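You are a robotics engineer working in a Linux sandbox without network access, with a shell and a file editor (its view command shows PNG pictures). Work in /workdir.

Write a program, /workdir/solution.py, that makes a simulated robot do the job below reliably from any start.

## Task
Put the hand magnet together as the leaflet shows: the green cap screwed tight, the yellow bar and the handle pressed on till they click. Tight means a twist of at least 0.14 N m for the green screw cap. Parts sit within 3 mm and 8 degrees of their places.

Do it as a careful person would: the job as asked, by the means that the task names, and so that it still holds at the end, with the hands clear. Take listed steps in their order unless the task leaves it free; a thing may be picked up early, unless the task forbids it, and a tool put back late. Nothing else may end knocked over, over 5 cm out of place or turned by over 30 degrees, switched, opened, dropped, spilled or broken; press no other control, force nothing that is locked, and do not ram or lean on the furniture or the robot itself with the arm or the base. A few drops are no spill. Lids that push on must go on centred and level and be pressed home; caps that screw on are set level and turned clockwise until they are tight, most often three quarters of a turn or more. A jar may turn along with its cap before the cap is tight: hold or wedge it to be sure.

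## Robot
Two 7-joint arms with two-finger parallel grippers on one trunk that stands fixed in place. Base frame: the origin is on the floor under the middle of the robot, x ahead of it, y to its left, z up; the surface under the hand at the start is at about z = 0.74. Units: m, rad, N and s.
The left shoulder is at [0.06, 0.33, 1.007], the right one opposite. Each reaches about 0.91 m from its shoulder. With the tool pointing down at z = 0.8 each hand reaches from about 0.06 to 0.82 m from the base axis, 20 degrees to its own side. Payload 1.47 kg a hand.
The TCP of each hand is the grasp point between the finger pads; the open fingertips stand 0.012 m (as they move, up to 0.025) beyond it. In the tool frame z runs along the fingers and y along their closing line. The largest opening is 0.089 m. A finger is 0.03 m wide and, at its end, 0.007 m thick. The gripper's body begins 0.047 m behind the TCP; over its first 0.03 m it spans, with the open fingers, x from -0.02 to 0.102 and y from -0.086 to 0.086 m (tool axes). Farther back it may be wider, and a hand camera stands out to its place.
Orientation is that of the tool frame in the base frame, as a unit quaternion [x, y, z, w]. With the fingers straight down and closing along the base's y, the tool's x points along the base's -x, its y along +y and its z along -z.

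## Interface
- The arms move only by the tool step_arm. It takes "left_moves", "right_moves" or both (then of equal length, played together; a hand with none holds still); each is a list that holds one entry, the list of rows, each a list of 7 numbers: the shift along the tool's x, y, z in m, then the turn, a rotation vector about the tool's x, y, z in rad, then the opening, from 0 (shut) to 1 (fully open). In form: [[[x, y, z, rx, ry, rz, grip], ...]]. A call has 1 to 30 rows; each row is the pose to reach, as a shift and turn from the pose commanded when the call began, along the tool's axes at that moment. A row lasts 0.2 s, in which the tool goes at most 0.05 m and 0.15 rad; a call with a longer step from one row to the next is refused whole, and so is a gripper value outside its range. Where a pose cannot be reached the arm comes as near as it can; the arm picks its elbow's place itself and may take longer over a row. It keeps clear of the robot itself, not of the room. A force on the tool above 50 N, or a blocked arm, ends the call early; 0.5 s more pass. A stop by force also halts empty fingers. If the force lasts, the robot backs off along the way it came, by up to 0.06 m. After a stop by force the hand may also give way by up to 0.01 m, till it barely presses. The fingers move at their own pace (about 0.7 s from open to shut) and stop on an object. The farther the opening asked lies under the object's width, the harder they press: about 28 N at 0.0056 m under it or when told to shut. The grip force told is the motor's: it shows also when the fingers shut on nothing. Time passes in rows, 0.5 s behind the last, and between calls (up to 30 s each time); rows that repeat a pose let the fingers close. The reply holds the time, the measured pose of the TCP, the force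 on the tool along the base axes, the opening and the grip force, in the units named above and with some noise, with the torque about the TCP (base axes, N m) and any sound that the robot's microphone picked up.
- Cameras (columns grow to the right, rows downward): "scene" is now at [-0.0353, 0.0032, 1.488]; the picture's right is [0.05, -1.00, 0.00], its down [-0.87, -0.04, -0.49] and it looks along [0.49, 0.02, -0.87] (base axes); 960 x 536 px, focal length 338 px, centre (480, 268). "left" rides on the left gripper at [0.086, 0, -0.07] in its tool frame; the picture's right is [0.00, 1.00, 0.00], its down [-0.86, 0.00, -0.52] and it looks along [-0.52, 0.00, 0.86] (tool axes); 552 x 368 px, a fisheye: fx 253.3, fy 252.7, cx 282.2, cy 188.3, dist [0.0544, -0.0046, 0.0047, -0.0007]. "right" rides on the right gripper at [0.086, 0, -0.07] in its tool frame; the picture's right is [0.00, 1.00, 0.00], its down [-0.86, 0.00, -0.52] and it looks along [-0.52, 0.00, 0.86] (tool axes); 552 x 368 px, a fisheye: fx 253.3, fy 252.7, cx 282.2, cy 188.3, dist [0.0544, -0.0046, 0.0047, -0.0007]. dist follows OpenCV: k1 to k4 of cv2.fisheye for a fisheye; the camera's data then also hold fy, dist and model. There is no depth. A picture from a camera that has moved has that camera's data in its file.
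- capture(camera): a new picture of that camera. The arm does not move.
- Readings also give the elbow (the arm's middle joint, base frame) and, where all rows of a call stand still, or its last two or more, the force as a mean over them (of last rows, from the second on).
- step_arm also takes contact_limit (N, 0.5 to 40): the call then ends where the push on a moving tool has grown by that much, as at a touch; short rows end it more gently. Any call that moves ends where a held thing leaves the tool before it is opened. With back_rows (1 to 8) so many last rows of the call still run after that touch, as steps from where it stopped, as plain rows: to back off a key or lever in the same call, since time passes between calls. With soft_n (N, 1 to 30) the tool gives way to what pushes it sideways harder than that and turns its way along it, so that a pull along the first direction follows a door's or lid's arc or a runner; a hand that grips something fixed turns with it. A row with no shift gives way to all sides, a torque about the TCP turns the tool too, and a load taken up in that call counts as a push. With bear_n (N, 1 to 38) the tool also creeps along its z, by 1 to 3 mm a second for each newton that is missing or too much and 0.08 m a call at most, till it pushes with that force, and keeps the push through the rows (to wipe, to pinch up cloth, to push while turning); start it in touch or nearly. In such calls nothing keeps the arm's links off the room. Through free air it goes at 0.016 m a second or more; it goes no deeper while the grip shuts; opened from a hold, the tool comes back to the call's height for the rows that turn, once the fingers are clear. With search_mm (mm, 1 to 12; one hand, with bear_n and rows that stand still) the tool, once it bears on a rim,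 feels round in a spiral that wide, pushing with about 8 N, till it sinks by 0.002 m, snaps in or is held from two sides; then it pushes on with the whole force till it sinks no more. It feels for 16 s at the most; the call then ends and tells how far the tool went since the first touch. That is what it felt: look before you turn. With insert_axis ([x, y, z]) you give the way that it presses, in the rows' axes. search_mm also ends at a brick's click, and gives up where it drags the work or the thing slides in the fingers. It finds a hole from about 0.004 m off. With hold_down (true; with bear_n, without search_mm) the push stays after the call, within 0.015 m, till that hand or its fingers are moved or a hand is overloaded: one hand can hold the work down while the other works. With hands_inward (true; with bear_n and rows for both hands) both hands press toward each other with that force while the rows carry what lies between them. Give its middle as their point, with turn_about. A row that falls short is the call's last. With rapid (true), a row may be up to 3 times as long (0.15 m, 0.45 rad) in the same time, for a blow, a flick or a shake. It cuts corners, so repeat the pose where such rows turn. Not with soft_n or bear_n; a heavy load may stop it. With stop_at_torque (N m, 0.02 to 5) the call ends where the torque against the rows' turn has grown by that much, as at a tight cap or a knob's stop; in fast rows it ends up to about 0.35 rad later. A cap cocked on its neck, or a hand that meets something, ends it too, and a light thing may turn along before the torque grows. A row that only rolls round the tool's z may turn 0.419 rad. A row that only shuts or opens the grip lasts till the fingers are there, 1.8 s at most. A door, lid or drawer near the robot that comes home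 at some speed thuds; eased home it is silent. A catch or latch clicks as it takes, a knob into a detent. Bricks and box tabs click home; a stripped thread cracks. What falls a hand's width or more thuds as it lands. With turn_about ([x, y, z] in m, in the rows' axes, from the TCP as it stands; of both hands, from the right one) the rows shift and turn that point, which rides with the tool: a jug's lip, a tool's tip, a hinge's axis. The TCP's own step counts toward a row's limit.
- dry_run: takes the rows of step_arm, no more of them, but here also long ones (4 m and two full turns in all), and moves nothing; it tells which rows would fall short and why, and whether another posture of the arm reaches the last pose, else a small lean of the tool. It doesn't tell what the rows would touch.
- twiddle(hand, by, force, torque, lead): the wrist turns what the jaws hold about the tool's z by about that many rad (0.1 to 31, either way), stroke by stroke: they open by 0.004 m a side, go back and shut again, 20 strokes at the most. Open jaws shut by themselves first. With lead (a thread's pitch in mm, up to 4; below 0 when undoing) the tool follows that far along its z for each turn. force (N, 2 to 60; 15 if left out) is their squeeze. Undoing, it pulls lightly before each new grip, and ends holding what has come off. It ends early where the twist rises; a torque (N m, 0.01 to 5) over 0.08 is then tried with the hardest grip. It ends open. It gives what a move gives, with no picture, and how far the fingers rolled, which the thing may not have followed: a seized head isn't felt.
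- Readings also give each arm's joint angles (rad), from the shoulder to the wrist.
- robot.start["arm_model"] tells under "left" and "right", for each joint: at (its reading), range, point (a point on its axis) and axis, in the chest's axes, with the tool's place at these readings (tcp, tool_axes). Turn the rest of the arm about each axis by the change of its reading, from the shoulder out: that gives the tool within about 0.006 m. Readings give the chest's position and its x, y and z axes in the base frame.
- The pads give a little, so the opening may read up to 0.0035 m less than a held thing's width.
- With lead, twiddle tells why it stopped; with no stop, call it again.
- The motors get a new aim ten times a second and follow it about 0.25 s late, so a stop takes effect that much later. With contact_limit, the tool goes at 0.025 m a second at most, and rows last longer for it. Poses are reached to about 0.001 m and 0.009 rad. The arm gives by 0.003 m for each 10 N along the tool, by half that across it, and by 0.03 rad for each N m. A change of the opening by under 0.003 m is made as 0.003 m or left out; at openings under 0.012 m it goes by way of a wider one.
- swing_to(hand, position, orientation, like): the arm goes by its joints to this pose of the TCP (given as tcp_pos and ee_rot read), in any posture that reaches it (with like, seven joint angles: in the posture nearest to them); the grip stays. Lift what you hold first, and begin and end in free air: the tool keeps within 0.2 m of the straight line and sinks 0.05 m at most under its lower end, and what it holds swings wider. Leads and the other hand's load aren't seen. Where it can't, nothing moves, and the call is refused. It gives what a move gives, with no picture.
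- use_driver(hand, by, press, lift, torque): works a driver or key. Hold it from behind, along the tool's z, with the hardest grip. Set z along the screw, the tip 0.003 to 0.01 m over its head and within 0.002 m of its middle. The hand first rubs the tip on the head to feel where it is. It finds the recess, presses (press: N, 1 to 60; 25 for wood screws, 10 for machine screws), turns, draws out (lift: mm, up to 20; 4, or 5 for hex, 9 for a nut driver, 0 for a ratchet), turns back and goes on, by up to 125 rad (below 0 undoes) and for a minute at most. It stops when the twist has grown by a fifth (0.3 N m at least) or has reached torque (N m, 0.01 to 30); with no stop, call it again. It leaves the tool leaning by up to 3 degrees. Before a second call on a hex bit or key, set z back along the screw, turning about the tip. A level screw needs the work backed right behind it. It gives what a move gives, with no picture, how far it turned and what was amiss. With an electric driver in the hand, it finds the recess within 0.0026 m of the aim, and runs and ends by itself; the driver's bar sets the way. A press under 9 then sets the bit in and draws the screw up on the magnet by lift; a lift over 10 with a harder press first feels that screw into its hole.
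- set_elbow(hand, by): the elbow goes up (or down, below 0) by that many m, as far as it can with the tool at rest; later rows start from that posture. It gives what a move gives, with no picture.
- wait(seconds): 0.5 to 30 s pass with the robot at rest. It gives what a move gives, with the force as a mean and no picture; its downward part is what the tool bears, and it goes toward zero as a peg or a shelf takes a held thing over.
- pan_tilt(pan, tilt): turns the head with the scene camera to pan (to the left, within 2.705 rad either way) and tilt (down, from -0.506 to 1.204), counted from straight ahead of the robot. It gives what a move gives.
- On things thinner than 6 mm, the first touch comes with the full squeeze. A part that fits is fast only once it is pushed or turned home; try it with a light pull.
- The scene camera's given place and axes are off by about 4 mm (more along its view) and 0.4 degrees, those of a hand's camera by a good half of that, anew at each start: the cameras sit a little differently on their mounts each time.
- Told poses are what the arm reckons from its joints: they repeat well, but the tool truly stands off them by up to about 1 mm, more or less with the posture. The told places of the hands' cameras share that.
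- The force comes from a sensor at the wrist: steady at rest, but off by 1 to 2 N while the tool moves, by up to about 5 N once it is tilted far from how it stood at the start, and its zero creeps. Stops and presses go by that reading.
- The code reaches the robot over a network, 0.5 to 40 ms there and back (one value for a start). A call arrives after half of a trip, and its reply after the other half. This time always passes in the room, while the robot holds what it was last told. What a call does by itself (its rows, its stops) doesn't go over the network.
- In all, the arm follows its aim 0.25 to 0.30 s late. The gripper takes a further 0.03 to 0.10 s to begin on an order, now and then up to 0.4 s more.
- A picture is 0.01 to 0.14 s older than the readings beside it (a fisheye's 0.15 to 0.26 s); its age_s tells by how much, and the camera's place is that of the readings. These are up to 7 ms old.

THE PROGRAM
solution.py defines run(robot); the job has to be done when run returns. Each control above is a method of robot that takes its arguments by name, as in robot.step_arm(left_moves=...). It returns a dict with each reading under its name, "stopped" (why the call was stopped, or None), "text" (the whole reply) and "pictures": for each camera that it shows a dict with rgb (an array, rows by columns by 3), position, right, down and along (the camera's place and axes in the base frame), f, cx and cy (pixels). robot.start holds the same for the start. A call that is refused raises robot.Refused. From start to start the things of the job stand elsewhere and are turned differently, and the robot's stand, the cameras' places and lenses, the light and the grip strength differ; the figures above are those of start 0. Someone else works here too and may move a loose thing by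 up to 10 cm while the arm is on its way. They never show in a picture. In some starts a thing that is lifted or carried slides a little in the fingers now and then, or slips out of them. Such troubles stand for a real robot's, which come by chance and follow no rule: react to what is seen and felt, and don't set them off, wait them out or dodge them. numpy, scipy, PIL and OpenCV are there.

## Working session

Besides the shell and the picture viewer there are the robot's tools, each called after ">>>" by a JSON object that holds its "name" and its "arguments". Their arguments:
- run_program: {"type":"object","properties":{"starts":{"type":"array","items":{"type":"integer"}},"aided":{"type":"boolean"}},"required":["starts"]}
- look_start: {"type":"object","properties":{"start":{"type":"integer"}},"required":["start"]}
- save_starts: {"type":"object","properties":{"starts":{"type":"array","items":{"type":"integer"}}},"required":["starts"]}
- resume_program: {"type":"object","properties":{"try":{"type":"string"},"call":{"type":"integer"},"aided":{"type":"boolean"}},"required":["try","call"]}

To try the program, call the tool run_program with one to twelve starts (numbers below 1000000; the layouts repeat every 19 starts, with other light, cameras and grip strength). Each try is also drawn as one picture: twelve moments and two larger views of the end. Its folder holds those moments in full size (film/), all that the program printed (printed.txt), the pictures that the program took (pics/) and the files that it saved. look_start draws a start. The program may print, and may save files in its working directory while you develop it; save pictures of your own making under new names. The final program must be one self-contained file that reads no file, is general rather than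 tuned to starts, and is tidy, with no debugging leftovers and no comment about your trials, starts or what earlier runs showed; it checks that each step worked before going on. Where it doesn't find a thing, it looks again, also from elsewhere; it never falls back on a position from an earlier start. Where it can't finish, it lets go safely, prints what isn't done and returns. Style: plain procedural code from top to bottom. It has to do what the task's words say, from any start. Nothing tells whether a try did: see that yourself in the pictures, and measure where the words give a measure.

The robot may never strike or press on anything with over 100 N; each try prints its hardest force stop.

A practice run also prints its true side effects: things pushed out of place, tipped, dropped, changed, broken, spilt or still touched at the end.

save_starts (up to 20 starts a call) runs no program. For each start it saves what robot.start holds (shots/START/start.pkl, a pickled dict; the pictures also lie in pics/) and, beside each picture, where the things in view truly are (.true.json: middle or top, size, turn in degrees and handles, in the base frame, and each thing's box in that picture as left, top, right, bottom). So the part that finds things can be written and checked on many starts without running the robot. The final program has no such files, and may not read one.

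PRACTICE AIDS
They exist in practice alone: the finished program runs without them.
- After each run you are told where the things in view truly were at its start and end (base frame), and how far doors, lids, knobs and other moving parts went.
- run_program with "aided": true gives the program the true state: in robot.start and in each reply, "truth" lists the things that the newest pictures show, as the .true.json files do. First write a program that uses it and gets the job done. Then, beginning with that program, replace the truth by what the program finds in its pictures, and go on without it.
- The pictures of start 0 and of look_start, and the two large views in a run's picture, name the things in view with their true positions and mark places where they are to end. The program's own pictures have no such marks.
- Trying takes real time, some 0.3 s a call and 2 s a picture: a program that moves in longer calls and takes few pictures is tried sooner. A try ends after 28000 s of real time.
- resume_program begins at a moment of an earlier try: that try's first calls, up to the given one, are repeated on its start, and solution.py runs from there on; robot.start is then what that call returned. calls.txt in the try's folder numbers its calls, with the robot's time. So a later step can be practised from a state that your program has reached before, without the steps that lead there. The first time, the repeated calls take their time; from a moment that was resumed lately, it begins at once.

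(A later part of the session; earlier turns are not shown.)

```bash
cd /workdir; cat src/50_looking.py src/60_planning.py; cat dev_hooks.py build.py
```

```text
# ---------------------------------------------------------------- looking

UPRIGHT = (0.003, 0.003, 1e-6, 1e-6, 1e-6, 1e-6)
RESTING = (0.01, 0.01, 0.0005, 0.003, 0.003, 0.2)
BENCH_SPOTS = grid(np.arange(-0.24, 0.13, 0.004), np.arange(-0.46, 0.46, 0.004), -0.004)
LOOKOUTS = [(-0.05, 0.15), (-0.05, -0.15), (-0.12, 0), (-0.08, 0.33), (-0.08, -0.33), (0.03, 0)]
EASIEST_FIRST = ("cap", "handle", "rod", "bar", "magnet", "buffer", "spring")

doubts = []  # names and places of finds that a closer look did not bear out


def take_picture(side):
    command("wait", seconds=0.5)
    picture = link["robot"].capture(camera=side)["pictures"][side]
    return picture, told_tool(side), float(reading(side, "opening"))


def registered(side, shot):
    """The view of a hand's picture, set right by the board in it; corrects the tool's pose too."""
    view, board = make_view(*shot, hands[side]["fix"]), where["board"]
    cover = bench("board")[1:] + placed(hands[side]["load"], shot[1])
    seen = fit(MODELS["board"], board, [view], (0.001,) * 3 + (0.003,) * 3, cover)
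    hands[side]["drift"] = board @ np.linalg.inv(seen)
    view["pose"] = hands[side]["drift"] @ view["pose"]
    add_colours(view, board)
    log_view(side, shot, view, cover)  #DEV
    return view


def look(side):
    return registered(side, take_picture(side))


def turn_and_look(side, spot):
    """Four pictures, a quarter turn apart, from over a spot on the bench."""
    make_way(side)
    set_fingers(side, 0.02)
    T = wound_back(side, pose((*spot[:2], 0.99 if "handle" in fitted else 0.93)) @ DOWN, 1.5 * np.pi)
    if not travel(side, T):
        return []
    shots = [take_picture(side)]
    for quarter in (90, 180, 270):
        glide(side, T @ turned(Z, quarter))
        shots.append(take_picture(side))
    return shots


def find_board():
    for side in hands:
        park(side)
    for pan, tilt in ((0, 1.0), (0.3, 0.85), (-0.3, 0.85), (0, 1.2)):
        command("pan_tilt", pan=pan, tilt=tilt)
        view = make_view(link["robot"].capture(camera="scene")["pictures"]["scene"])
        board = board_in(view)
        if edge_score(MODELS["board"], board, [view]) > 0.35:
            return board
    raise RuntimeError("the work board is not in sight")


def survey_board():
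    """Finds board and can, calibrates both hands' cameras on them, and gives the views taken."""
    where["board"] = find_board()
    views = []
    for (side, hand), lookout in zip(hands.items(), LOOKOUTS):
        shots = turn_and_look(side, carry(where["board"], np.array([*lookout, 0])))
        board, hand["fix"] = calibrate(where["board"], [make_view(*shot) for shot in shots], tool(side)[:3, 3])
        if not views:
            where["board"] = pose((*board[:2, 3], BOARD_Z), turn_of(board) * Z)
        views += [registered(side, shot) for shot in shots]
    where["can"] = fit(MODELS["can"], where["board"] @ CAN_SEAT, views, UPRIGHT, bench("can"))
    return views


def tidied(name, T):
    """A part's pose, set level where it is so within the fit's error. A round part gets a level x axis."""
    model = MODELS[name]
    T = T @ pose(model["middle"])
    if name in ("magnet", "buffer", "spring") and T[2, 2] < 0:
        T = T @ turned(X, 180)
    if model["round"]:
        T = T @ pose(turn=Z * np.arctan2(-T[2, 0], T[2, 1]))
    up = T[2, :3]
    level = unit(up * (abs(up) > 0.003 / model["extent"]))
    return T @ pose(turn=turn_between(level, up)) @ pose(-model["middle"])


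def refit(name, T, views, slack):
    """Score and pose of a part that is expected at T, within a slack along the base axes."""
    model, cover = MODELS[name], bench(name)
    T = fit(model, T, views, slack, cover, pose(carry(T, model["middle"])), (6, 4, 3, 2, 1.5, 1))
    return edge_score(model, T, views, cover), T


def missing():
    return [name for name in EASIEST_FIRST if name not in where]


def search_views(views, leniency=0.0):
    """Looks in these views for the parts whose places are not known."""
    for name in missing():
        places = [place for doubted, place in doubts if doubted == name]
        ruled_out = [box((-15, -15, -3), (15, 15, 3), T=pose(place)) for place in places
                     if sum(np.linalg.norm(place - other) < 0.01 for other in places) > 1]
        score, T = search(MODELS[name], views, carry(where["board"], BENCH_SPOTS), bench() + ruled_out)
        if score > (0.6 if name in ("cap", "magnet", "buffer") else 0.45) - leniency:
            T = tidied(name, T)
            near = [view for view, _ in best_layers(colour_layers(MODELS[name], views, bench()), T[:3, 3])]
            where[name] = refit(name, T, near, (0.003, 0.003, 0.003, 1e-6, 1e-6, 0.03))[1]
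        log_part("search %.2f" % score, name, where.get(name, T))  #DEV


def find_missing():
    """Looks from one place after another for parts that are not where they were last seen."""
    spots = [carry(where["board"], np.array([*lookout, 0])) for lookout in LOOKOUTS]
    spots = [place for name, place in doubts if name in missing()][-1:] + spots
    for leniency in (0, 0.15):
        for spot in spots:
            if not missing():
                return
            side = "left" if spot[1] > 0 else "right"
            search_views([registered(side, shot) for shot in turn_and_look(side, spot)], leniency)
        doubts.clear()
    if missing():
        raise RuntimeError(f"the {missing()[0]} is nowhere to be seen")


def doubt(name):
    doubts.append((name, carry(where.pop(name), MODELS[name]["middle"])))


def still_there(name, view):
    """Tells whether a part lies where it was last seen, and forgets neighbours that plainly don't."""
    for other in [other for other in EASIEST_FIRST if other in where and other not in (name, *fitted)]:
        model, T = MODELS[other], where[other]
        plain = len(in_sight(view, model, T, bench(other))[0]) > 0.3 * len(model["edges"])
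        if plain and np.linalg.norm(T[:3, 3] - view["pose"][:3, 3]) < 0.25:
            log("neighbour", other, "%.2f" % refit(other, T, [view], RESTING)[0])  #DEV
            if refit(other, T, [view], RESTING)[0] < 0.2:
                doubt(other)
    score, T = refit(name, where[name], [view], RESTING)
    log_part("there %.2f" % score, name, T)  #DEV
    if score < 0.3:
        doubt(name)
        return False
    same, where[name] = alike(T, where[name], 0.006, 8), T
    return same
# ---------------------------------------------------------------- planning how to take and set a part

ALL_ROUND = range(0, 360, 15)

# Where a part may be gripped: a frame on it, its width there, and the headings of the closing line.
HOLDS = dict(
    rod=[(pose(Z * height), 0.0076, ALL_ROUND) for height in (0.094, 0.082, 0.07)],
    magnet=[(pose(Z * 0.0062), 0.0378, ALL_ROUND)],
    buffer=[(pose(Z * 0.0048), 0.028, ALL_ROUND)],
    spring=[(pose(Z * height), 0.0152, ALL_ROUND) for height in (0.024, 0.017)],
    cap=[(pose(Z * 0.0095), 0.0527, ALL_ROUND)],
    bar=[(pose(Z * 0.015), 0.0413, (90, 270)), (pose(Z * 0.015), 0.0166, (0, 180)),
         (pose(Z * 0.0103) @ turned(X, 90), 0.0195, (0, 180))],
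    handle=[(pose(Z * 0.1053) @ turned(Y, 90), 0.0174, range(0, 360, 10))])

# Heights of a part's foot over the board: where it is looked at before it goes on, where it can
# first meet the work, under which it is surely on, how low it is taken at most, and where it ends.
HEIGHTS = {name: dict(zip(("look", "entry", "on", "lowest", "seat"), BOARD_Z + np.array(mm) / 1e3))
           for name, mm in dict(rod=(88, 64, 52, 3, 6), magnet=(140, 109, 90, 56, 8.5),
                                buffer=(135, 109, 90, 56, 20.5), spring=(125, 109, 90, 40, 29.5),
                                cap=(145, 109, 67, 56, 54), bar=(132, 110, 105.5, 97, 101),
                                handle=(135, 71, 63, 52, 56)).items()}
STAND_OFF = 0.045
LOOSENING = 0.008
HOPELESS = -50


def merit_of(plan):
    return plan["merit"]


def on_can(height, heading=0):
    """The upright pose on the can's axis at this height."""
    return pose((*where["can"][:2, 3], height)) @ turned(Z, heading)


def deepen(name, tools, width, opening):
    """How deep the hold can lie between the pads for each tool pose; below 0 where they don't fit."""
    near = [solid for solid in bench(name) if distance_to([solid])(tools[:1, :3, 3])[0] < 0.08]
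    ground = distance_to([solid for solid in near if solid.get("ground")] + TRUNK)
    things = distance_to([solid for solid in near if not solid.get("ground")] + TRUNK)
    own = distance_to(placed(MODELS[name]["solids"], where[name]))
    shut, wide = (skin(fingers(w), 0.005) - Z * tip_reach(width) for w in (width, opening))
    depth = np.full(len(tools), 0.012)
    for _ in range(5):
        inner, outer = (carry(tools, points) + (depth[:, None] * tools[:, :3, 2])[:, None] for points in (shut, wide))
        lack = -np.min([ground(inner).min(1) - 0.0012, ground(outer).min(1) - 0.0012, own(outer).min(1) - 0.0015,
                        own(inner).min(1) + 0.0008, things(outer).min(1) - 0.003], 0)
        depth -= np.maximum(lack, 0) / -tools[:, 2, 2]
    return np.where(lack < 0.0004, depth, -1)


def grasps(name):
    """The ways in which the fingers fit round a part as it lies, each with its merit for taking
    the part and its fitness for setting it on: from above, in the camera's sight."""
    T, found = where[name], []
    for rank, (hold, width, headings) in enumerate(HOLDS[name]):
        tools = np.array([T @ hold @ turned(Z, heading) @ turned(Y, lean) @ DOWN
                          for heading in headings for lean in range(-180, 180, 15)])
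        tools = tools[(tools[:, 2, 2] < -0.5) & (abs(tools[:, 2, 1]) < 0.65)]
        tools = tools[np.argsort(4 * tools[:, 2, 2] + 1.5 * tools[:, :3, 2] @ T[:3, 2])[:80]]
        for spare, aside in itertools.product((0.016, 0.008), (0, -0.008, 0.008, -0.012, 0.012)):
            shifted = tools @ pose(X * aside)
            for U, depth in zip(shifted, deepen(name, shifted, width, width + spare) if len(tools) else []):
                grasp = np.linalg.inv(T) @ U @ pose(Z * (depth - tip_reach(width)))
                unfit = (grasp[2, 2] > 0.3 or (name == "bar" and abs(grasp[2, 1]) > 0.5)
                         or (name == "rod" and grasp[2, 0] > 0.1))
                fitness = 3 * ramp(unit(carry(grasp, EYE))[2], 0, 0.5) - 1.5 * grasp[2, 2] - 0.25 * rank - 100 * unfit
                merit = 3 * ramp(depth, 0, 0.007) - 4 * U[2, 2] + 80 * spare - (aside / 0.011) ** 2
                if depth > 0.001:
                    found.append(dict(merit=merit, fitness=fitness, grasp=grasp, point=hold[:3, 3],
                                      width=width, opening=width + spare))
    return found


def release_height(name, plan):
    """How low a part can be taken before the opened hand comes near the can or the board."""
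    points = carry(plan["grasp"], hand_skin(plan["width"] + LOOSENING))
    distance = distance_to(bench(*[part for part in HOLDS if part not in fitted]))
    for height in HEIGHTS[name]["lowest"] + np.arange(0, 0.06, 0.0015):
        if distance(carry(on_can(height, plan.get("heading", 0)), points)).min() > 0.002:
            break
    return height


def room_and_ease(side, tools, widths, solids, solids_for_fingers):
    """For rows of tool poses that are passed in turn: the joints for the first, and a merit
    from the room round hand and arm and the ease of the posture, very low where it won't do."""
    distance = distance_to(solids)
    finger_distance = distance_to([solid for solid in solids_for_fingers if not solid.get("ground")])
    tips = np.array([skin(fingers(width), 0.006) for width in widths])
    body = np.array([skin(hand_body(width) + CAMERA_BODY, 0.015) for width in widths])
    (joints, cost), gap = postures(side, tools[:, 0]), np.ones(len(tools))
    for goals in tools.transpose(1, 0, 2, 3):
        reached, awkward = reach_for(side, goals, joints)
        cost = np.maximum(cost, awkward + 1e3 * (abs(reached - joints)[:, :6].max(1) > 1))
        gap = np.min([gap, finger_distance(carry(goals, tips)).min(1), distance(carry(goals, body)).min(1) - 0.003,
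                      arm_clearance(side, reached, distance) / 2], 0)
    return joints, 2 * ramp(gap, 0, 0.012) - 0.3 * cost - 100 * (gap < 0.002)


def backed_off(T):
    return [T @ pose(-Z * back) for back in (STAND_OFF, STAND_OFF / 2, 0)]


def final_heading():
    """Bar and handle end up along the board's length."""
    return np.degrees(turn_of(where["board"])[2]) + 90


def with_setting(name, plan):
    """The plan with the best heading from which to set the part on the can."""
    heights, headings = HEIGHTS[name], final_heading() + np.array(ALL_ROUND)
    low = max(release_height(name, plan), heights["seat"])
    tools = np.array([[on_can(heights["look"], heading) @ plan["grasp"],
                       *backed_off(on_can(low, heading) @ plan["grasp"])] for heading in headings])
    joints, merit = room_and_ease(plan["side"], tools, [plan["width"] + LOOSENING],
                                  obstacles(name), obstacles(name, "can", *fitted))
    merit += (name in ("bar", "handle")) * abs(np.cos(np.radians(ALL_ROUND)))
    best = merit.argmax()
    return dict(plan, heading=headings[best], set_joints=joints[best],
                merit=plan["merit"] + merit[best] - 100 * (low > heights["on"]) - 15 * (low - heights["seat"]))


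def plan_for(name, failed, setting):
    """The best way to take a part, with the way to set it on the can if asked; or None."""
    options = [dict(plan, merit=plan["merit"] + setting * plan["fitness"]
                    - 2 * sum(alike(plan["grasp"], grasp, 0.006, 25) for grasp in failed)) for plan in grasps(name)]
    options = sorted((plan for plan in options if plan["merit"] > HOPELESS), key=merit_of, reverse=True)
    for start in range(0, min(len(options), 300), 50):
        batch, plans = options[start:start + 50], []
        tools = np.array([backed_off(where[name] @ plan["grasp"]) for plan in batch])
        for side in hands:
            joints, merits = room_and_ease(side, tools, [plan["opening"] for plan in batch], obstacles(), obstacles(name))
            takes = [dict(plan, side=side, joints=angles, merit=plan["merit"] + merit)
                     for plan, angles, merit in zip(batch, joints, merits) if merit > HOPELESS]
            plans += [with_setting(name, plan) if setting else plan for plan in sorted(takes, key=merit_of)[-3:]]
        if plans and max(map(merit_of, plans)) > HOPELESS:
            return max(plans, key=merit_of)
    return None


def free_place(name, plan):
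    """Where on the board a held part can be laid down, a quarter turn round from how it lay."""
    lays, points = [], MODELS[name]["skin"]
    for quarter in (90, -90):
        lay = turned(Z, quarter) @ plan["lay"]
        low, high = carry(lay, points).min(0), carry(lay, points).max(0)
        spots = carry(where["board"], grid(np.linspace(-0.06, 0.06, 5), np.linspace(-0.2, 0.2, 15), 0))
        lays += [pose(spot - low * Z - (low + high) / 2 * (X + Y)) @ lay for spot in spots.reshape(-1, 3)]
    lays = np.array(lays)
    room = distance_to(bench()[2:])(carry(lays, points)).min(1)
    tools = np.array([backed_off(lay @ plan["grasp"]) for lay in lays])
    merit = room_and_ease(plan["side"], tools, [plan["opening"]], obstacles(), obstacles())[1]
    return lays[np.argmax(merit + 6 * ramp(room, 0, 0.04))]


# ================================================================ dev hooks
import pickle, time, traceback, os, glob
DEV = dict(truth={}, calls=0, views=[], marks=[], t0=time.time())
TRUE_NAMES = dict(cap='green screw cap', handle='bow handle', rod='brass pull rod', bar='yellow release bar', magnet='ring magnet', buffer='buffer ring', spring='return spring', can='magnet can')
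TRUE_MID = dict(cap=.008, handle=.0572, rod=.052, bar=.010, magnet=.006, buffer=.0045, spring=.0165, can=.031)
np.set_printoptions(precision=2, suppress=True, linewidth=250)


def log(*a):
    with open('log.txt', 'a') as f:
        print(*a, file=f)


def log_way(T):
    return '%s%s' % (np.round(T[:3, 3] * 1e3, 1), np.round(np.degrees(turn_of(T)), 1))


def log_call(name, a):
    r = link['reply']; DEV['calls'] += 1
    side = a.get('hand') or ('left' if 'left_moves' in a else 'right' if 'right_moves' in a else None)
    if side:
        opts = {k: v for k, v in a.items() if k in ('contact_limit', 'bear_n', 'stop_at_torque', 'search_mm', 'soft_n')}
        log('    #%d %.0fs %s %s' % (DEV['calls'], r['clock'], name, side), opts or '', np.round(reading(side, 'tcp_pos') * 1e3, 1), 'F', r[side + '_force'], 'T', r[side + '_wrist_torque'],
            'w', r[side + '_opening'], r[side + '_finger_force'], r.get('heard') or '', (r['stopped'] or '')[:110], np.round(reading(side, 'joint angles'), 1) if name == 'swing_to' else '')


def log_view(side, shot, view, cover):
    d = hands[side]['drift']
    DEV['views'].append(dict(side=side, shot=shot, pose=view['pose'], fix=hands[side]['fix'], where=dict(where), load=hands[side]['load'], marks=[]))
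    log('  view', len(DEV['views']) - 1, side, 'drift', (carry(d, shot[1][:3, 3]) - shot[1][:3, 3]) * 1e3, np.degrees(turn_of(d)), 'board %.2f n %d' % (edge_score(MODELS['board'], where['board'], [view], cover), len(in_sight(view, MODELS['board'], where['board'], cover)[0])))


def log_part(tag, name, T):
    t = DEV['truth'].get(TRUE_NAMES[name]); c = carry(T, TRUE_MID[name] * Z); tilt = np.degrees(np.arccos(np.clip(T[2, 2], -1, 1)))
    if DEV['views']: DEV['views'][-1]['marks'].append((tag, name, T))
    log(tag, name, np.round(c * 1e3, 1), 'tilt %.1f yaw %.1f' % (tilt, np.degrees(np.arctan2(T[1, 0], T[0, 0]))), '' if t is None else 'ERR %s true tilt %s yaw %s' % (np.round((c - t['centre']) * 1e3, 1), t['tilt'], t['yaw']))


def log_plan(name, p):
    if p is None: return log('PLAN', name, None)
    U = where[name] @ p['grasp']; g = p['grasp']; pt = carry(np.linalg.inv(g), p['point'])
    log('PLAN', name, p['side'], 'merit %.1f pick lean %.0f place lean %.0f cam up %.2f heading %.0f open %.3f depth %.1f aside %.1f hold %.3f low %.3f' % (
        p['merit'], np.degrees(np.arccos(min(1, -U[2, 2]))), np.degrees(np.arccos(min(1, -g[2, 2]))), g[2, 0], p.get('heading', -999), p['opening'], (tip_reach(p['width']) - pt[2]) * 1e3, pt[0] * 1e3, p['point'][2], release_height(name, p)), p['joints'], p.get('set_joints'))


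def log_trouble():
    log(traceback.format_exc())


def checkpoint(name):
    log('=====', name, 'after call', DEV['calls'], 'real %.0fs' % (time.time() - DEV['t0']))
    pickle.dump(dict(where=where, fitted=fitted, hands=hands, doubts=doubts, calls=DEV['calls'], clock=link['reply']['clock'], tcp=link['reply']['left_tcp_pos']), open('state_%s.pkl' % name, 'wb'))


def restore(robot):
    real = robot.capture
    def capture(camera):
        r = real(camera=camera); DEV['calls'] += 1
        t = r.get('truth')
        if t: DEV['truth'].update({x['name']: x for x in (t['things'] if isinstance(t, dict) else t)})
        return r
    robot.capture = capture
    if robot.start['clock'] < 1: return False
    for s in RESUME:
        s = pickle.loads(s)
        if abs(s['clock'] - robot.start['clock']) < 0.3:
            where.update(s['where']); fitted.extend(s['fitted']); hands.update(s['hands']); doubts.extend(s['doubts']); DEV['calls'] = s['calls']
            return True
    raise ValueError('no state for clock %s' % robot.start['clock'])


def log_end():
    log('END real %.0fs' % (time.time() - DEV['t0']), fitted)


_run = run
def run(robot):
    try:
        _run(robot)
    except Exception:
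        log_trouble(); raise
    finally:
        for v in DEV['views']:
            p = v['shot'][0]; v['shot'] = (dict(p, rgb=cv2.imencode('.png', np.asarray(p['rgb']))[1]), *v['shot'][1:])
        pickle.dump(DEV['views'], open('views.pkl', 'wb'))
"""build.py dev [state.pkl ...] | final"""
import sys,glob
src='\n\n'.join(open(f).read().rstrip('\n')+'\n' for f in sorted(glob.glob('/workdir/src/*.py')))
if sys.argv[1]=='final':
    out=[]
    for l in src.split('\n'):
        if l.endswith('#DEV'): continue
        if l.endswith('  #UNDENT'): l=l[4:-9]
        out.append(l)
    src='\n'.join(out)
else:
    src+=open('/workdir/dev_hooks.py').read()+'\nRESUME=%r\n'%[open(f,'rb').read() for f in sys.argv[2:]]
open('/workdir/solution.py','w').write(src)
compile(src,'solution.py','exec'); print(len(src.split('\n')),'lines')
```

```bash
cd /workdir; ls runs/014_start0 runs | head -50; sed -n '/===== cap/,$p' runs/014_start0/log.txt | grep -v "^  view" | cut -c1-200 | head -120
```

```text
runs:
002_start0
003_start0
004_start0
005_start0
006_start0
007_start0
008_start0
009_start0
010_start0
011_start0
011_start1
011_start2
011_start3
011_start4
011_start5
011_start6
011_start7
011_start8
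011_start9
012_start0
012_start13
012_start4
013_start0
014_start0

runs/014_start0:
calls.txt
film
film.png
log.txt
pics
printed.txt
solution.py
state_bar.pkl
state_buffer.pkl
state_cap.pkl
state_handle.pkl
state_spring.pkl
views.pkl
===== cap after call 167 real 245s
PLAN cap right merit 16.6 pick lean 0 place lean 0 cam up -0.00 heading 210 open 0.069 depth 7.2 aside 0.0 hold 0.009 low 0.805 [ 0.5   0.2  -0.    2.26  0.    0.68 -0.45] [ 0.77  0.34  0.06  1.75 -0.
    #168 280s step_arm left  [439.8  81.  913.2] F [0.2, -0.4, 0.0] T [0.04, 0.04, 0.01] w 0.0236 0.1   
    #169 284s swing_to left  [ 219.3  548.8 1018.6] F [0.3, -0.4, -0.2] T [0.05, 0.05, 0.01] w 0.0236 0.0   [-0.5 -0.8 -0.3  2.5 -0.2  1.4 -2.3]
    #170 285s step_arm right  [ 223.1 -550.8 1019.8] F [0.2, -0.2, 0.5] T [0.02, 0.03, -0.01] w 0.0692 0.0   
    #171 288s swing_to right  [ 467.5 -109.2  907.1] F [0.3, -0.1, 0.1] T [0.0, 0.05, -0.01] w 0.0692 0.1   [ 0.4  0.1  0.1  2.2 -0.   0.9 -0.5]
    #172 289s step_arm right  [ 467.7 -109.3  818.3] F [0.2, 0.0, 0.6] T [0.01, 0.03, -0.01] w 0.0692 0.1   
there 0.76 cap [ 465.2 -110.5  757. ] tilt 0.1 yaw -140.7 ERR [-1.8  0.5  0. ] true tilt 0 yaw 12.0
    #175 294s step_arm right {'contact_limit': 4} [ 467.5 -109.9  773.8] F [0.3, -0.1, 0.3] T [0.02, 0.05, -0.01] w 0.0692 0.1   
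there 0.72 cap [ 465.4 -110.5  757.3] tilt 0.2 yaw -140.7 ERR [-1.6  0.5  0.3] true tilt 0 yaw 12.0
    #178 295s step_arm right  [ 467.4 -109.9  773.9] F [0.3, -0.1, 0.4] T [0.01, 0.05, -0.01] w 0.0692 0.0   
    #179 297s step_arm right  [ 467.4 -109.9  773.9] F [0.2, -0.2, 0.4] T [0.02, 0.05, -0.01] w 0.0528 27.2   
    #180 298s step_arm right  [ 466.8 -110.3  911.6] F [0.6, -0.6, -0.2] T [0.08, 0.09, -0.01] w 0.0528 28.0   
    #181 301s swing_to right  [440.6  80.6 918.9] F [0.3, -0.2, -0.2] T [0.02, 0.04, 0.0] w 0.0528 28.1   [ 0.8  0.3  0.1  1.7 -0.   1.1  0.1]
    #182 302s step_arm right  [440.6  80.6 919. ] F [0.2, -0.1, -0.1] T [0.02, 0.02, 0.0] w 0.0528 27.7   
in hand cap [0.63 0.64] [-0.5  0.1  0.2][-0.  -0.3 -0. ] [-0.9  0.1  0.6][-0.1 -0.8 -0. ]
held cap [440.   79.7 901.9] tilt 0.4 yaw -150.1 ERR [-1.   0.7 -0.1] true tilt 0 yaw 3.0
goal 0.34 rod [435.8  77.3 807. ] tilt 0.0 yaw -15.3 ERR [-4.2 -2.7  0. ] true tilt 0 yaw 129.0
    #185 305s step_arm right {'contact_limit': 4} [436.3  78.4 898.1] F [0.0, 0.2, 0.4] T [-0.04, 0.0, 0.0] w 0.0528 28.0   
    #186 308s step_arm right {'contact_limit': 3} [436.1  78.7 873.5] F [-0.1, 0.0, 0.3] T [-0.03, 0.01, -0.01] w 0.0528 27.6  stopped in row 14 (right hand): the force on the tool changed by as much 
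thread cap 0.0 0.0 foot 0.8485 low 0.8050
    #187 310s step_arm right  [436.  78. 919.] F [0.2, -0.3, -0.2] T [0.04, 0.03, 0.0] w 0.0528 28.2   
in hand cap [0.62 0.64] [-0.5  0.1  0.2][-0.  -0.3  0. ] [-1.   0.2  0.8][ 0.  -1.1  0. ]
held cap [435.7  77.1 901.8] tilt 0.2 yaw -150.1 ERR [-0.3  0.1 -0.2] true tilt 1 yaw 3.0
goal 0.42 rod [438.3  79.8 807. ] tilt 0.0 yaw -15.3 ERR [-2.7 -0.2  0. ] true tilt 0 yaw 129.0
    #190 312s step_arm right {'contact_limit': 4} [438.6  80.9 898.2] F [0.3, -0.1, 0.1] T [0.01, 0.05, 0.0] w 0.0528 28.0   
    #191 319s step_arm right {'contact_limit': 3} [439.8  81.1 832.1] F [0.6, 0.2, 0.6] T [0.01, 0.07, 0.0] w 0.0528 27.9  stopped in row 30 (right hand): the force on the tool changed by as much as w
thread cap 0.0 0.0 foot 0.8071 low 0.8050
    #192 320s step_arm right  [438.8  81.  832. ] F [0.5, 0.0, 0.0] T [0.0, 0.08, -0.01] w 0.0612 0.1   
    #193 321s step_arm right  [438.2  80.8 877.3] F [0.4, -0.1, 0.3] T [0.02, 0.06, -0.01] w 0.0612 0.1   
hanging 0.70 cap [439.3  80.1 814.8] tilt 0.8 yaw -150.1 ERR [-0.7  0.1 -0.2] true tilt 0 yaw 2.0
sitting 0.70 cap [439.3  80.1 814.8] tilt 0.8 yaw -150.1 ERR [-0.7  0.1 -0.2] true tilt 0 yaw 2.0
    #196 324s step_arm right  [438.2  80.9 877.1] F [0.3, -0.1, 0.4] T [0.01, 0.05, -0.01] w 0.0661 0.0   
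    #197 325s step_arm right  [437.7  81.1 907.5] F [-0.1, 0.0, -0.1] T [-0.01, -0.01, 0.0] w 0.0661 0.0   
    #198 328s swing_to right  [438.9  80.8 907.3] F [0.3, -0.2, 0.4] T [0.02, 0.04, 0.0] w 0.0661 0.1   [ 0.8  0.3  0.1  1.8 -0.   1.  -2.3]
    #199 329s step_arm right  [439.   80.7 862.9] F [0.4, -0.6, 0.7] T [0.1, 0.06, 0.0] w 0.0661 0.1   
to screw cap [439.7  80.2 814.8] tilt 1.6 yaw -150.2 ERR [-0.3  0.2 -0.2] true tilt 0 yaw 2.0
    #202 332s step_arm right {'contact_limit': 4} [440.2  82.1 834.6] F [-0.2, -0.3, 0.1] T [0.04, -0.02, 0.0] w 0.0661 0.0   
    #203 334s step_arm right  [440.   81.  833.4] F [0.3, 0.0, 0.5] T [-0.01, 0.04, 0.0] w 0.0528 27.6   
    #204 336s step_arm right {'bear_n': 30} [441.4  81.7 831.4] F [-10.4, -13.1, 30.0] T [-0.46, 0.38, -0.01] w 0.0524 28.1   
    #205 340s step_arm right {'bear_n': 30, 'stop_at_torque': 0.21} [440.7  81.1 830.8] F [-12.2, -14.5, 30.3] T [-0.39, 0.42, 0.04] w 0.0524 28.4   
    #206 344s step_arm right {'bear_n': 30, 'stop_at_torque': np.float64(0.15999999999999998)} [439.7  82.  830.3] F [-12.1, -11.7, 29.9] T [-0.59, 0.27, 0.02] w 0.0524 27.3   
    #207 347s step_arm right {'bear_n': 30, 'stop_at_torque': np.float64(0.18)} [440.7  83.  829.5] F [-10.8, -8.5, 29.7] T [-0.38, 0.35, 0.01] w 0.0524 27.9   
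    #208 349s step_arm right {'bear_n': 1} [440.4  82.2 829.9] F [-0.3, 1.9, 2.2] T [0.08, -0.04, 0.02] w 0.0524 27.1   
    #209 350s step_arm right  [440.6  81.6 829. ] F [0.3, -0.3, 0.2] T [0.04, 0.04, -0.01] w 0.0661 0.1   
    #210 354s step_arm right  [440.3  81.3 828.2] F [0.2, -0.4, 0.0] T [0.06, 0.03, -0.01] w 0.0661 0.1   
    #211 355s step_arm right {'contact_limit': 4} [440.2  80.2 830.4] F [0.6, -0.3, 0.1] T [0.04, 0.1, 0.01] w 0.0661 0.0   
    #212 357s step_arm right  [439.9  80.7 830.5] F [0.2, 0.0, 0.1] T [0.01, 0.05, -0.01] w 0.0528 27.7   
    #213 359s step_arm right {'bear_n': 30} [440.6  82.3 829.9] F [-9.4, -9.2, 29.6] T [-0.4, 0.21, -0.06] w 0.0528 27.8   
    #214 362s step_arm right {'bear_n': 30, 'stop_at_torque': 0.21} [440.8  82.3 829.2] F [-9.7, -10.3, 31.4] T [-0.32, 0.45, 0.02] w 0.0528 27.6   
    #215 366s step_arm right {'bear_n': 30, 'stop_at_torque': np.float64(0.13)} [441.1  82.1 828.7] F [-9.5, -9.0, 29.7] T [-0.44, 0.12, 0.02] w 0.0528 27.7   
    #216 370s step_arm right {'bear_n': 30, 'stop_at_torque': np.float64(0.13)} [441.   82.2 828.1] F [-9.5, -7.7, 30.9] T [-0.31, 0.55, 0.03] w 0.0528 27.6   
    #217 372s step_arm right {'bear_n': 1} [440.1  80.9 828.4] F [0.9, 2.1, 2.0] T [0.23, 0.1, 0.01] w 0.0528 27.7   
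    #218 373s step_arm right  [439.8  80.4 827.2] F [0.3, -0.3, 0.1] T [0.04, 0.05, -0.01] w 0.0661 0.0   
    #219 376s step_arm right  [440.6  80.3 828. ] F [-0.2, -0.2, 0.3] T [0.04, -0.02, -0.01] w 0.0661 0.0   
    #220 377s step_arm right {'contact_limit': 4} [440.2  81.  830.6] F [0.2, -0.4, 0.0] T [0.06, 0.04, -0.01] w 0.0661 0.1   
    #221 378s step_arm right  [439.6  81.1 830.8] F [0.4, -0.4, -0.1] T [0.05, 0.07, 0.0] w 0.0528 27.6   
    #222 380s step_arm right {'bear_n': 30} [441.   82.4 828.3] F [-9.9, -10.2, 30.9] T [-0.37, 0.22, -0.05] w 0.0528 28.0   
    #223 384s step_arm right {'bear_n': 30, 'stop_at_torque': 0.21} [441.2  82.7 827.8] F [-7.6, -10.1, 30.2] T [-0.19, 0.48, 0.01] w 0.0528 28.0   
    #224 388s step_arm right {'bear_n': 30, 'stop_at_torque': np.float64(0.15)} [441.5  82.7 827.6] F [-8.6, -9.6, 30.4] T [-0.44, 0.22, 0.03] w 0.0528 27.6   
    #225 389s step_arm right {'bear_n': 30, 'stop_at_torque': np.float64(0.13)} [441.6  82.2 827.8] F [-2.4, -2.2, 2.5] T [-0.14, 0.08, -0.06] w 0.0528 28.6  stopped in row 6 (right hand): the torque 
    #226 391s step_arm right {'bear_n': 1} [441.6  82.6 827.7] F [-2.4, -1.9, 2.3] T [-0.08, 0.05, -0.02] w 0.0528 27.6   
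    #227 393s step_arm right  [441.6  82.5 826.2] F [-0.1, -0.5, -0.1] T [0.07, -0.01, -0.01] w 0.0661 0.0   
    #228 394s step_arm right  [440.2  80.3 879.2] F [0.1, -0.2, 0.0] T [0.03, 0.03, -0.01] w 0.0661 0.0   
screwed cap [439.6  80.7 811.3] tilt 0.6 yaw -150.2 ERR [-2.4 -1.3  0.3] true tilt 0 yaw 13.0
===== bar after call 230 real 587s
PLAN bar left merit 13.3 pick lean 0 place lean 90 cam up 1.00 heading 360 open 0.057 depth 5.8 aside 0.0 hold 0.015 low 0.846 [ 0.94  0.32  0.12  2.09 -0.05  0.73  2.83] [-0.02  0.38 -0.03  2.39  1.5
    #231 397s step_arm right  [440.5  80.2 905.9] F [0.0, -0.2, -0.1] T [0.01, 0.01, -0.01] w 0.0661 0.0   
    #232 399s swing_to right  [ 476.7 -284.  1030.7] F [-0.1, -0.4, 0.1] T [0.05, 0.0, 0.0] w 0.0661 0.1   [ 0.2 -0.2 -0.1  2.1 -0.1  1.2 -0.4]
    #233 402s swing_to right  [ 223.8 -549.1 1019.6] F [0.1, -0.2, -0.2] T [0.03, 0.02, -0.01] w 0.0661 0.0   [-0.5 -0.8 -0.3  2.5 -0.2  1.4 -2.2]
    #234 403s step_arm left  [ 219.1  549.2 1018.8] F [0.1, -0.7, -0.2] T [0.06, 0.01, 0.0] w 0.0578 0.1   
    #235 410s swing_to left  [ 310.7 -107.1  907.8] F [0.4, -0.4, -0.5] T [0.05, 0.04, 0.01] w 0.0578 0.1   [ 0.9  0.2  0.1  2.  -0.   1.   2.8]
    #236 411s step_arm left  [ 310.6 -106.4  817.8] F [0.2, -0.7, -0.6] T [0.09, 0.03, 0.0] w 0.0578 0.2   
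there 0.56 bar [ 312.1 -111.4  756.8] tilt 90.0 yaw -170.2 ERR [-1.9 -1.4 -0.2] true tilt 90 yaw -170.0
    #239 416s step_arm left {'contact_limit': 4} [ 313.5 -106.   774.5] F [0.3, -0.6, -0.3] T [0.06, 0.05, 0.01] w 0.0578 0.0   
there 0.62 bar [ 312.4 -111.8  757.2] tilt 90.0 yaw -170.2 ERR [-1.6 -1.8  0.2] true tilt 90 yaw -170.0
    #242 418s step_arm left  [ 313.4 -106.1  774.7] F [0.1, -0.5, -0.4] T [0.04, 0.01, 0.01] w 0.0578 0.0   
    #243 419s step_arm left  [ 314.  -105.8  774.8] F [0.1, -0.5, -0.3] T [0.05, 0.0, 0.01] w 0.0422 28.0   
    #244 420s step_arm left  [ 314.5 -105.1  913.9] F [0.0, -0.5, -0.7] T [0.05, 0.0, 0.01] w 0.0422 28.4   
    #245 424s swing_to left  [350.1  48.5 915. ] F [0.0, -0.5, -1.1] T [0.0, 0.07, -0.03] w 0.0422 27.7   [ 0.6  0.  -0.1  2.2  0.5  1.3  0.1]
    #246 428s swing_to left  [442.4 101.  944.5] F [0.2, -0.1, -1.6] T [-0.27, -0.01, -0.03] w 0.0422 27.7   [ 0.   0.2 -0.1  2.4  1.5  1.6 -2.7]
    #247 429s step_arm left  [441.6 100.8 894.3] F [0.2, -0.1, -1.7] T [-0.27, 0.0, -0.01] w 0.0422 27.3   
    #248 430s step_arm left  [441.4 100.9 894.4] F [0.1, -0.1, -1.6] T [-0.25, 0.0, 0.01] w 0.0422 27.5   
in hand bar [0.54 0.73] [0.7 0.1 0.7][ 0.   0.1 -0. ] [1.4 1.3 0.1][-0.  -0.1 -0. ]
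held bar [439.   82.2 890.4] tilt 0.1 yaw -0.4 ERR [-2.  -0.8  0.4] true tilt 0 yaw 0.0
goal 0.54 rod [439.6  79.1 807. ] tilt 0.0 yaw -15.3 ERR [-2.4 -2.9  0. ] true tilt 0 yaw 129.0
    #251 432s step_arm left {'contact_limit': 4} [441.8  97.5 888.5] F [0.2, -0.2, -1.7] T [-0.24, -0.01, -0.03] w 0.0422 27.7   
    #252 435s step_arm left {'contact_limit': 3} [442.3  97.5 871.6] F [0.0, 0.2, -0.4] T [-0.28, -0.01, 0.0] w 0.0422 27.6  stopped in row 14 (left hand): the force on the tool changed by as much as 
thread bar 0.0 0.0 foot 0.8576 low 0.8460
    #253 436s step_arm left  [441.7  97.4 894.5] F [0.0, -0.2, -1.8] T [-0.27, 0.0, -0.01] w 0.0422 27.6   
in hand bar [0.52 0.72] [0.8 0.1 0.7][ 0.   0.2 -0. ] [1.5 1.5 0. ][ 0.  -0.1 -0.1]
held bar [439.5  78.8 890.6] tilt 0.1 yaw 0.1 ERR [-2.5 -1.2  0.6] true tilt 0 yaw 0.0
goal 0.53 rod [439.9  78.4 807. ] tilt 0.0 yaw -15.3 ERR [-2.1 -3.6  0. ] true tilt 0 yaw 129.0
    #256 438s step_arm left {'contact_limit': 4} [442.7  97.6 887. ] F [0.2, -0.2, -1.8] T [-0.27, 0.0, -0.01] w 0.0422 27.9   
    #257 441s step_arm left {'contact_limit': 3} [443.   97.  872.2] F [0.2, 0.1, -0.7] T [-0.25, 0.0, -0.04] w 0.0422 27.9  stopped in row 13 (left hand): the force on the tool changed by as much as 
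thread bar 0.0 0.0 foot 0.8586 low 0.8460
    #258 442s step_arm left  [441.9  96.8 894.6] F [0.0, 0.2, -1.7] T [-0.27, 0.0, -0.01] w 0.0422 27.4   
in hand bar [0.54 0.72] [0.7 0.1 0.7][ 0.   0.1 -0. ] [1.4 1.4 0.1][ 0.  -0.2 -0. ]
held bar [439.8  78.2 890.7] tilt 0.2 yaw 0.0 ERR [-2.2 -0.8  0.7] true tilt 0 yaw 0.0
goal 0.53 rod [439.6  78.4 807. ] tilt 0.0 yaw -15.3 ERR [-2.4 -3.6  0. ] true tilt 0 yaw 129.0
    #261 444s step_arm left {'contact_limit': 4} [441.9  98.1 887.6] F [0.0, 0.1, -1.4] T [-0.21, 0.0, 0.02] w 0.0422 28.2   
    #262 448s step_arm left {'contact_limit': 3} [442.1  97.9 870.8] F [0.0, -0.1, -0.8] T [-0.29, 0.0, 0.0] w 0.0422 27.6  stopped in row 14 (left hand): the force on the tool changed by as much as w
thread bar 0.0011 0.0 foot 0.8570 low 0.8460
    #263 449s step_arm left  [441.7  97.3 894.8] F [0.2, -0.1, -1.7] T [-0.25, 0.0, -0.03] w 0.0422 27.8   
in hand bar [0.56 0.73] [0.8 0.1 0.8][ 0.  0. -0.] [1.3 1.3 0.4][ 0.  -0.3 -0. ]
held bar [439.3  78.4 890.9] tilt 0.3 yaw 0.0 ERR [-2.7 -0.6 -0.1] true tilt 0 yaw 0.0
goal 0.54 rod [439.8  78.5 807. ] tilt 0.0 yaw -15.3 ERR [-2.2 -3.5  0. ] true tilt 0 yaw 129.0
    #266 451s step_arm left {'contact_limit': 4} [442.9  95.8 887.3] F [0.0, 0.0, -1.5] T [-0.24, -0.01, 0.02] w 0.0422 27.8   
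    #267 454s step_arm left {'contact_limit': 3} [443.1  95.9 873. ] F [-0.1, -0.1, -0.8] T [-0.25, -0.01, 0.02] w 0.0422 28.1  stopped in row 13 (left hand): the force on the tool changed by as much 
thread bar -0.0011 0.0 foot 0.8592 low 0.8460
    #268 455s step_arm left  [441.8  97.  894.4] F [-0.1, 0.1, -1.7] T [-0.27, -0.01, 0.02] w 0.0422 27.7   
in hand bar [0.53 0.72] [0.9 0.1 0.8][ 0.   0.1 -0. ] [1.6 1.5 0.2][ 0.  -0.2 -0. ]
held bar [439.6  78.5 890.8] tilt 0.2 yaw 0.1 ERR [-2.4 -0.5  0.8] true tilt 0 yaw 0.0
goal 0.47 rod [439.7  78.2 807. ] tilt 0.0 yaw -15.3 ERR [-2.3 -3.8  0. ] true tilt 0 yaw 129.0
    #271 457s step_arm left {'contact_limit': 4} [440.6  97.  887.2] F [0.1, 0.0, -1.7] T [-0.27, 0.0, 0.0] w 0.0422 27.4   
    #272 460s step_arm left {'contact_limit': 3} [442.1  97.  871.3] F [0.0, 0.1, -0.8] T [-0.25, -0.01, 0.01] w 0.0422 27.8  stopped in row 13 (left hand): the force on the tool changed by as much as
thread bar 0.0 0.0011 foot 0.8578 low 0.8460
    #273 461s step_arm left  [441.8  97.3 894.9] F [-0.3, 0.0, -1.7] T [-0.27, -0.01, 0.06] w 0.0422 28.0   
in hand bar [0.52 0.72] [0.8 0.1 0.9][ 0.  0. -0.] [1.4 1.5 0.4][ 0.  -0.3 -0. ]
held bar [439.5  78.4 890.8] tilt 0.2 yaw 0.0 ERR [-2.5 -1.6 -0.2] true tilt 0 yaw 0.0
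```

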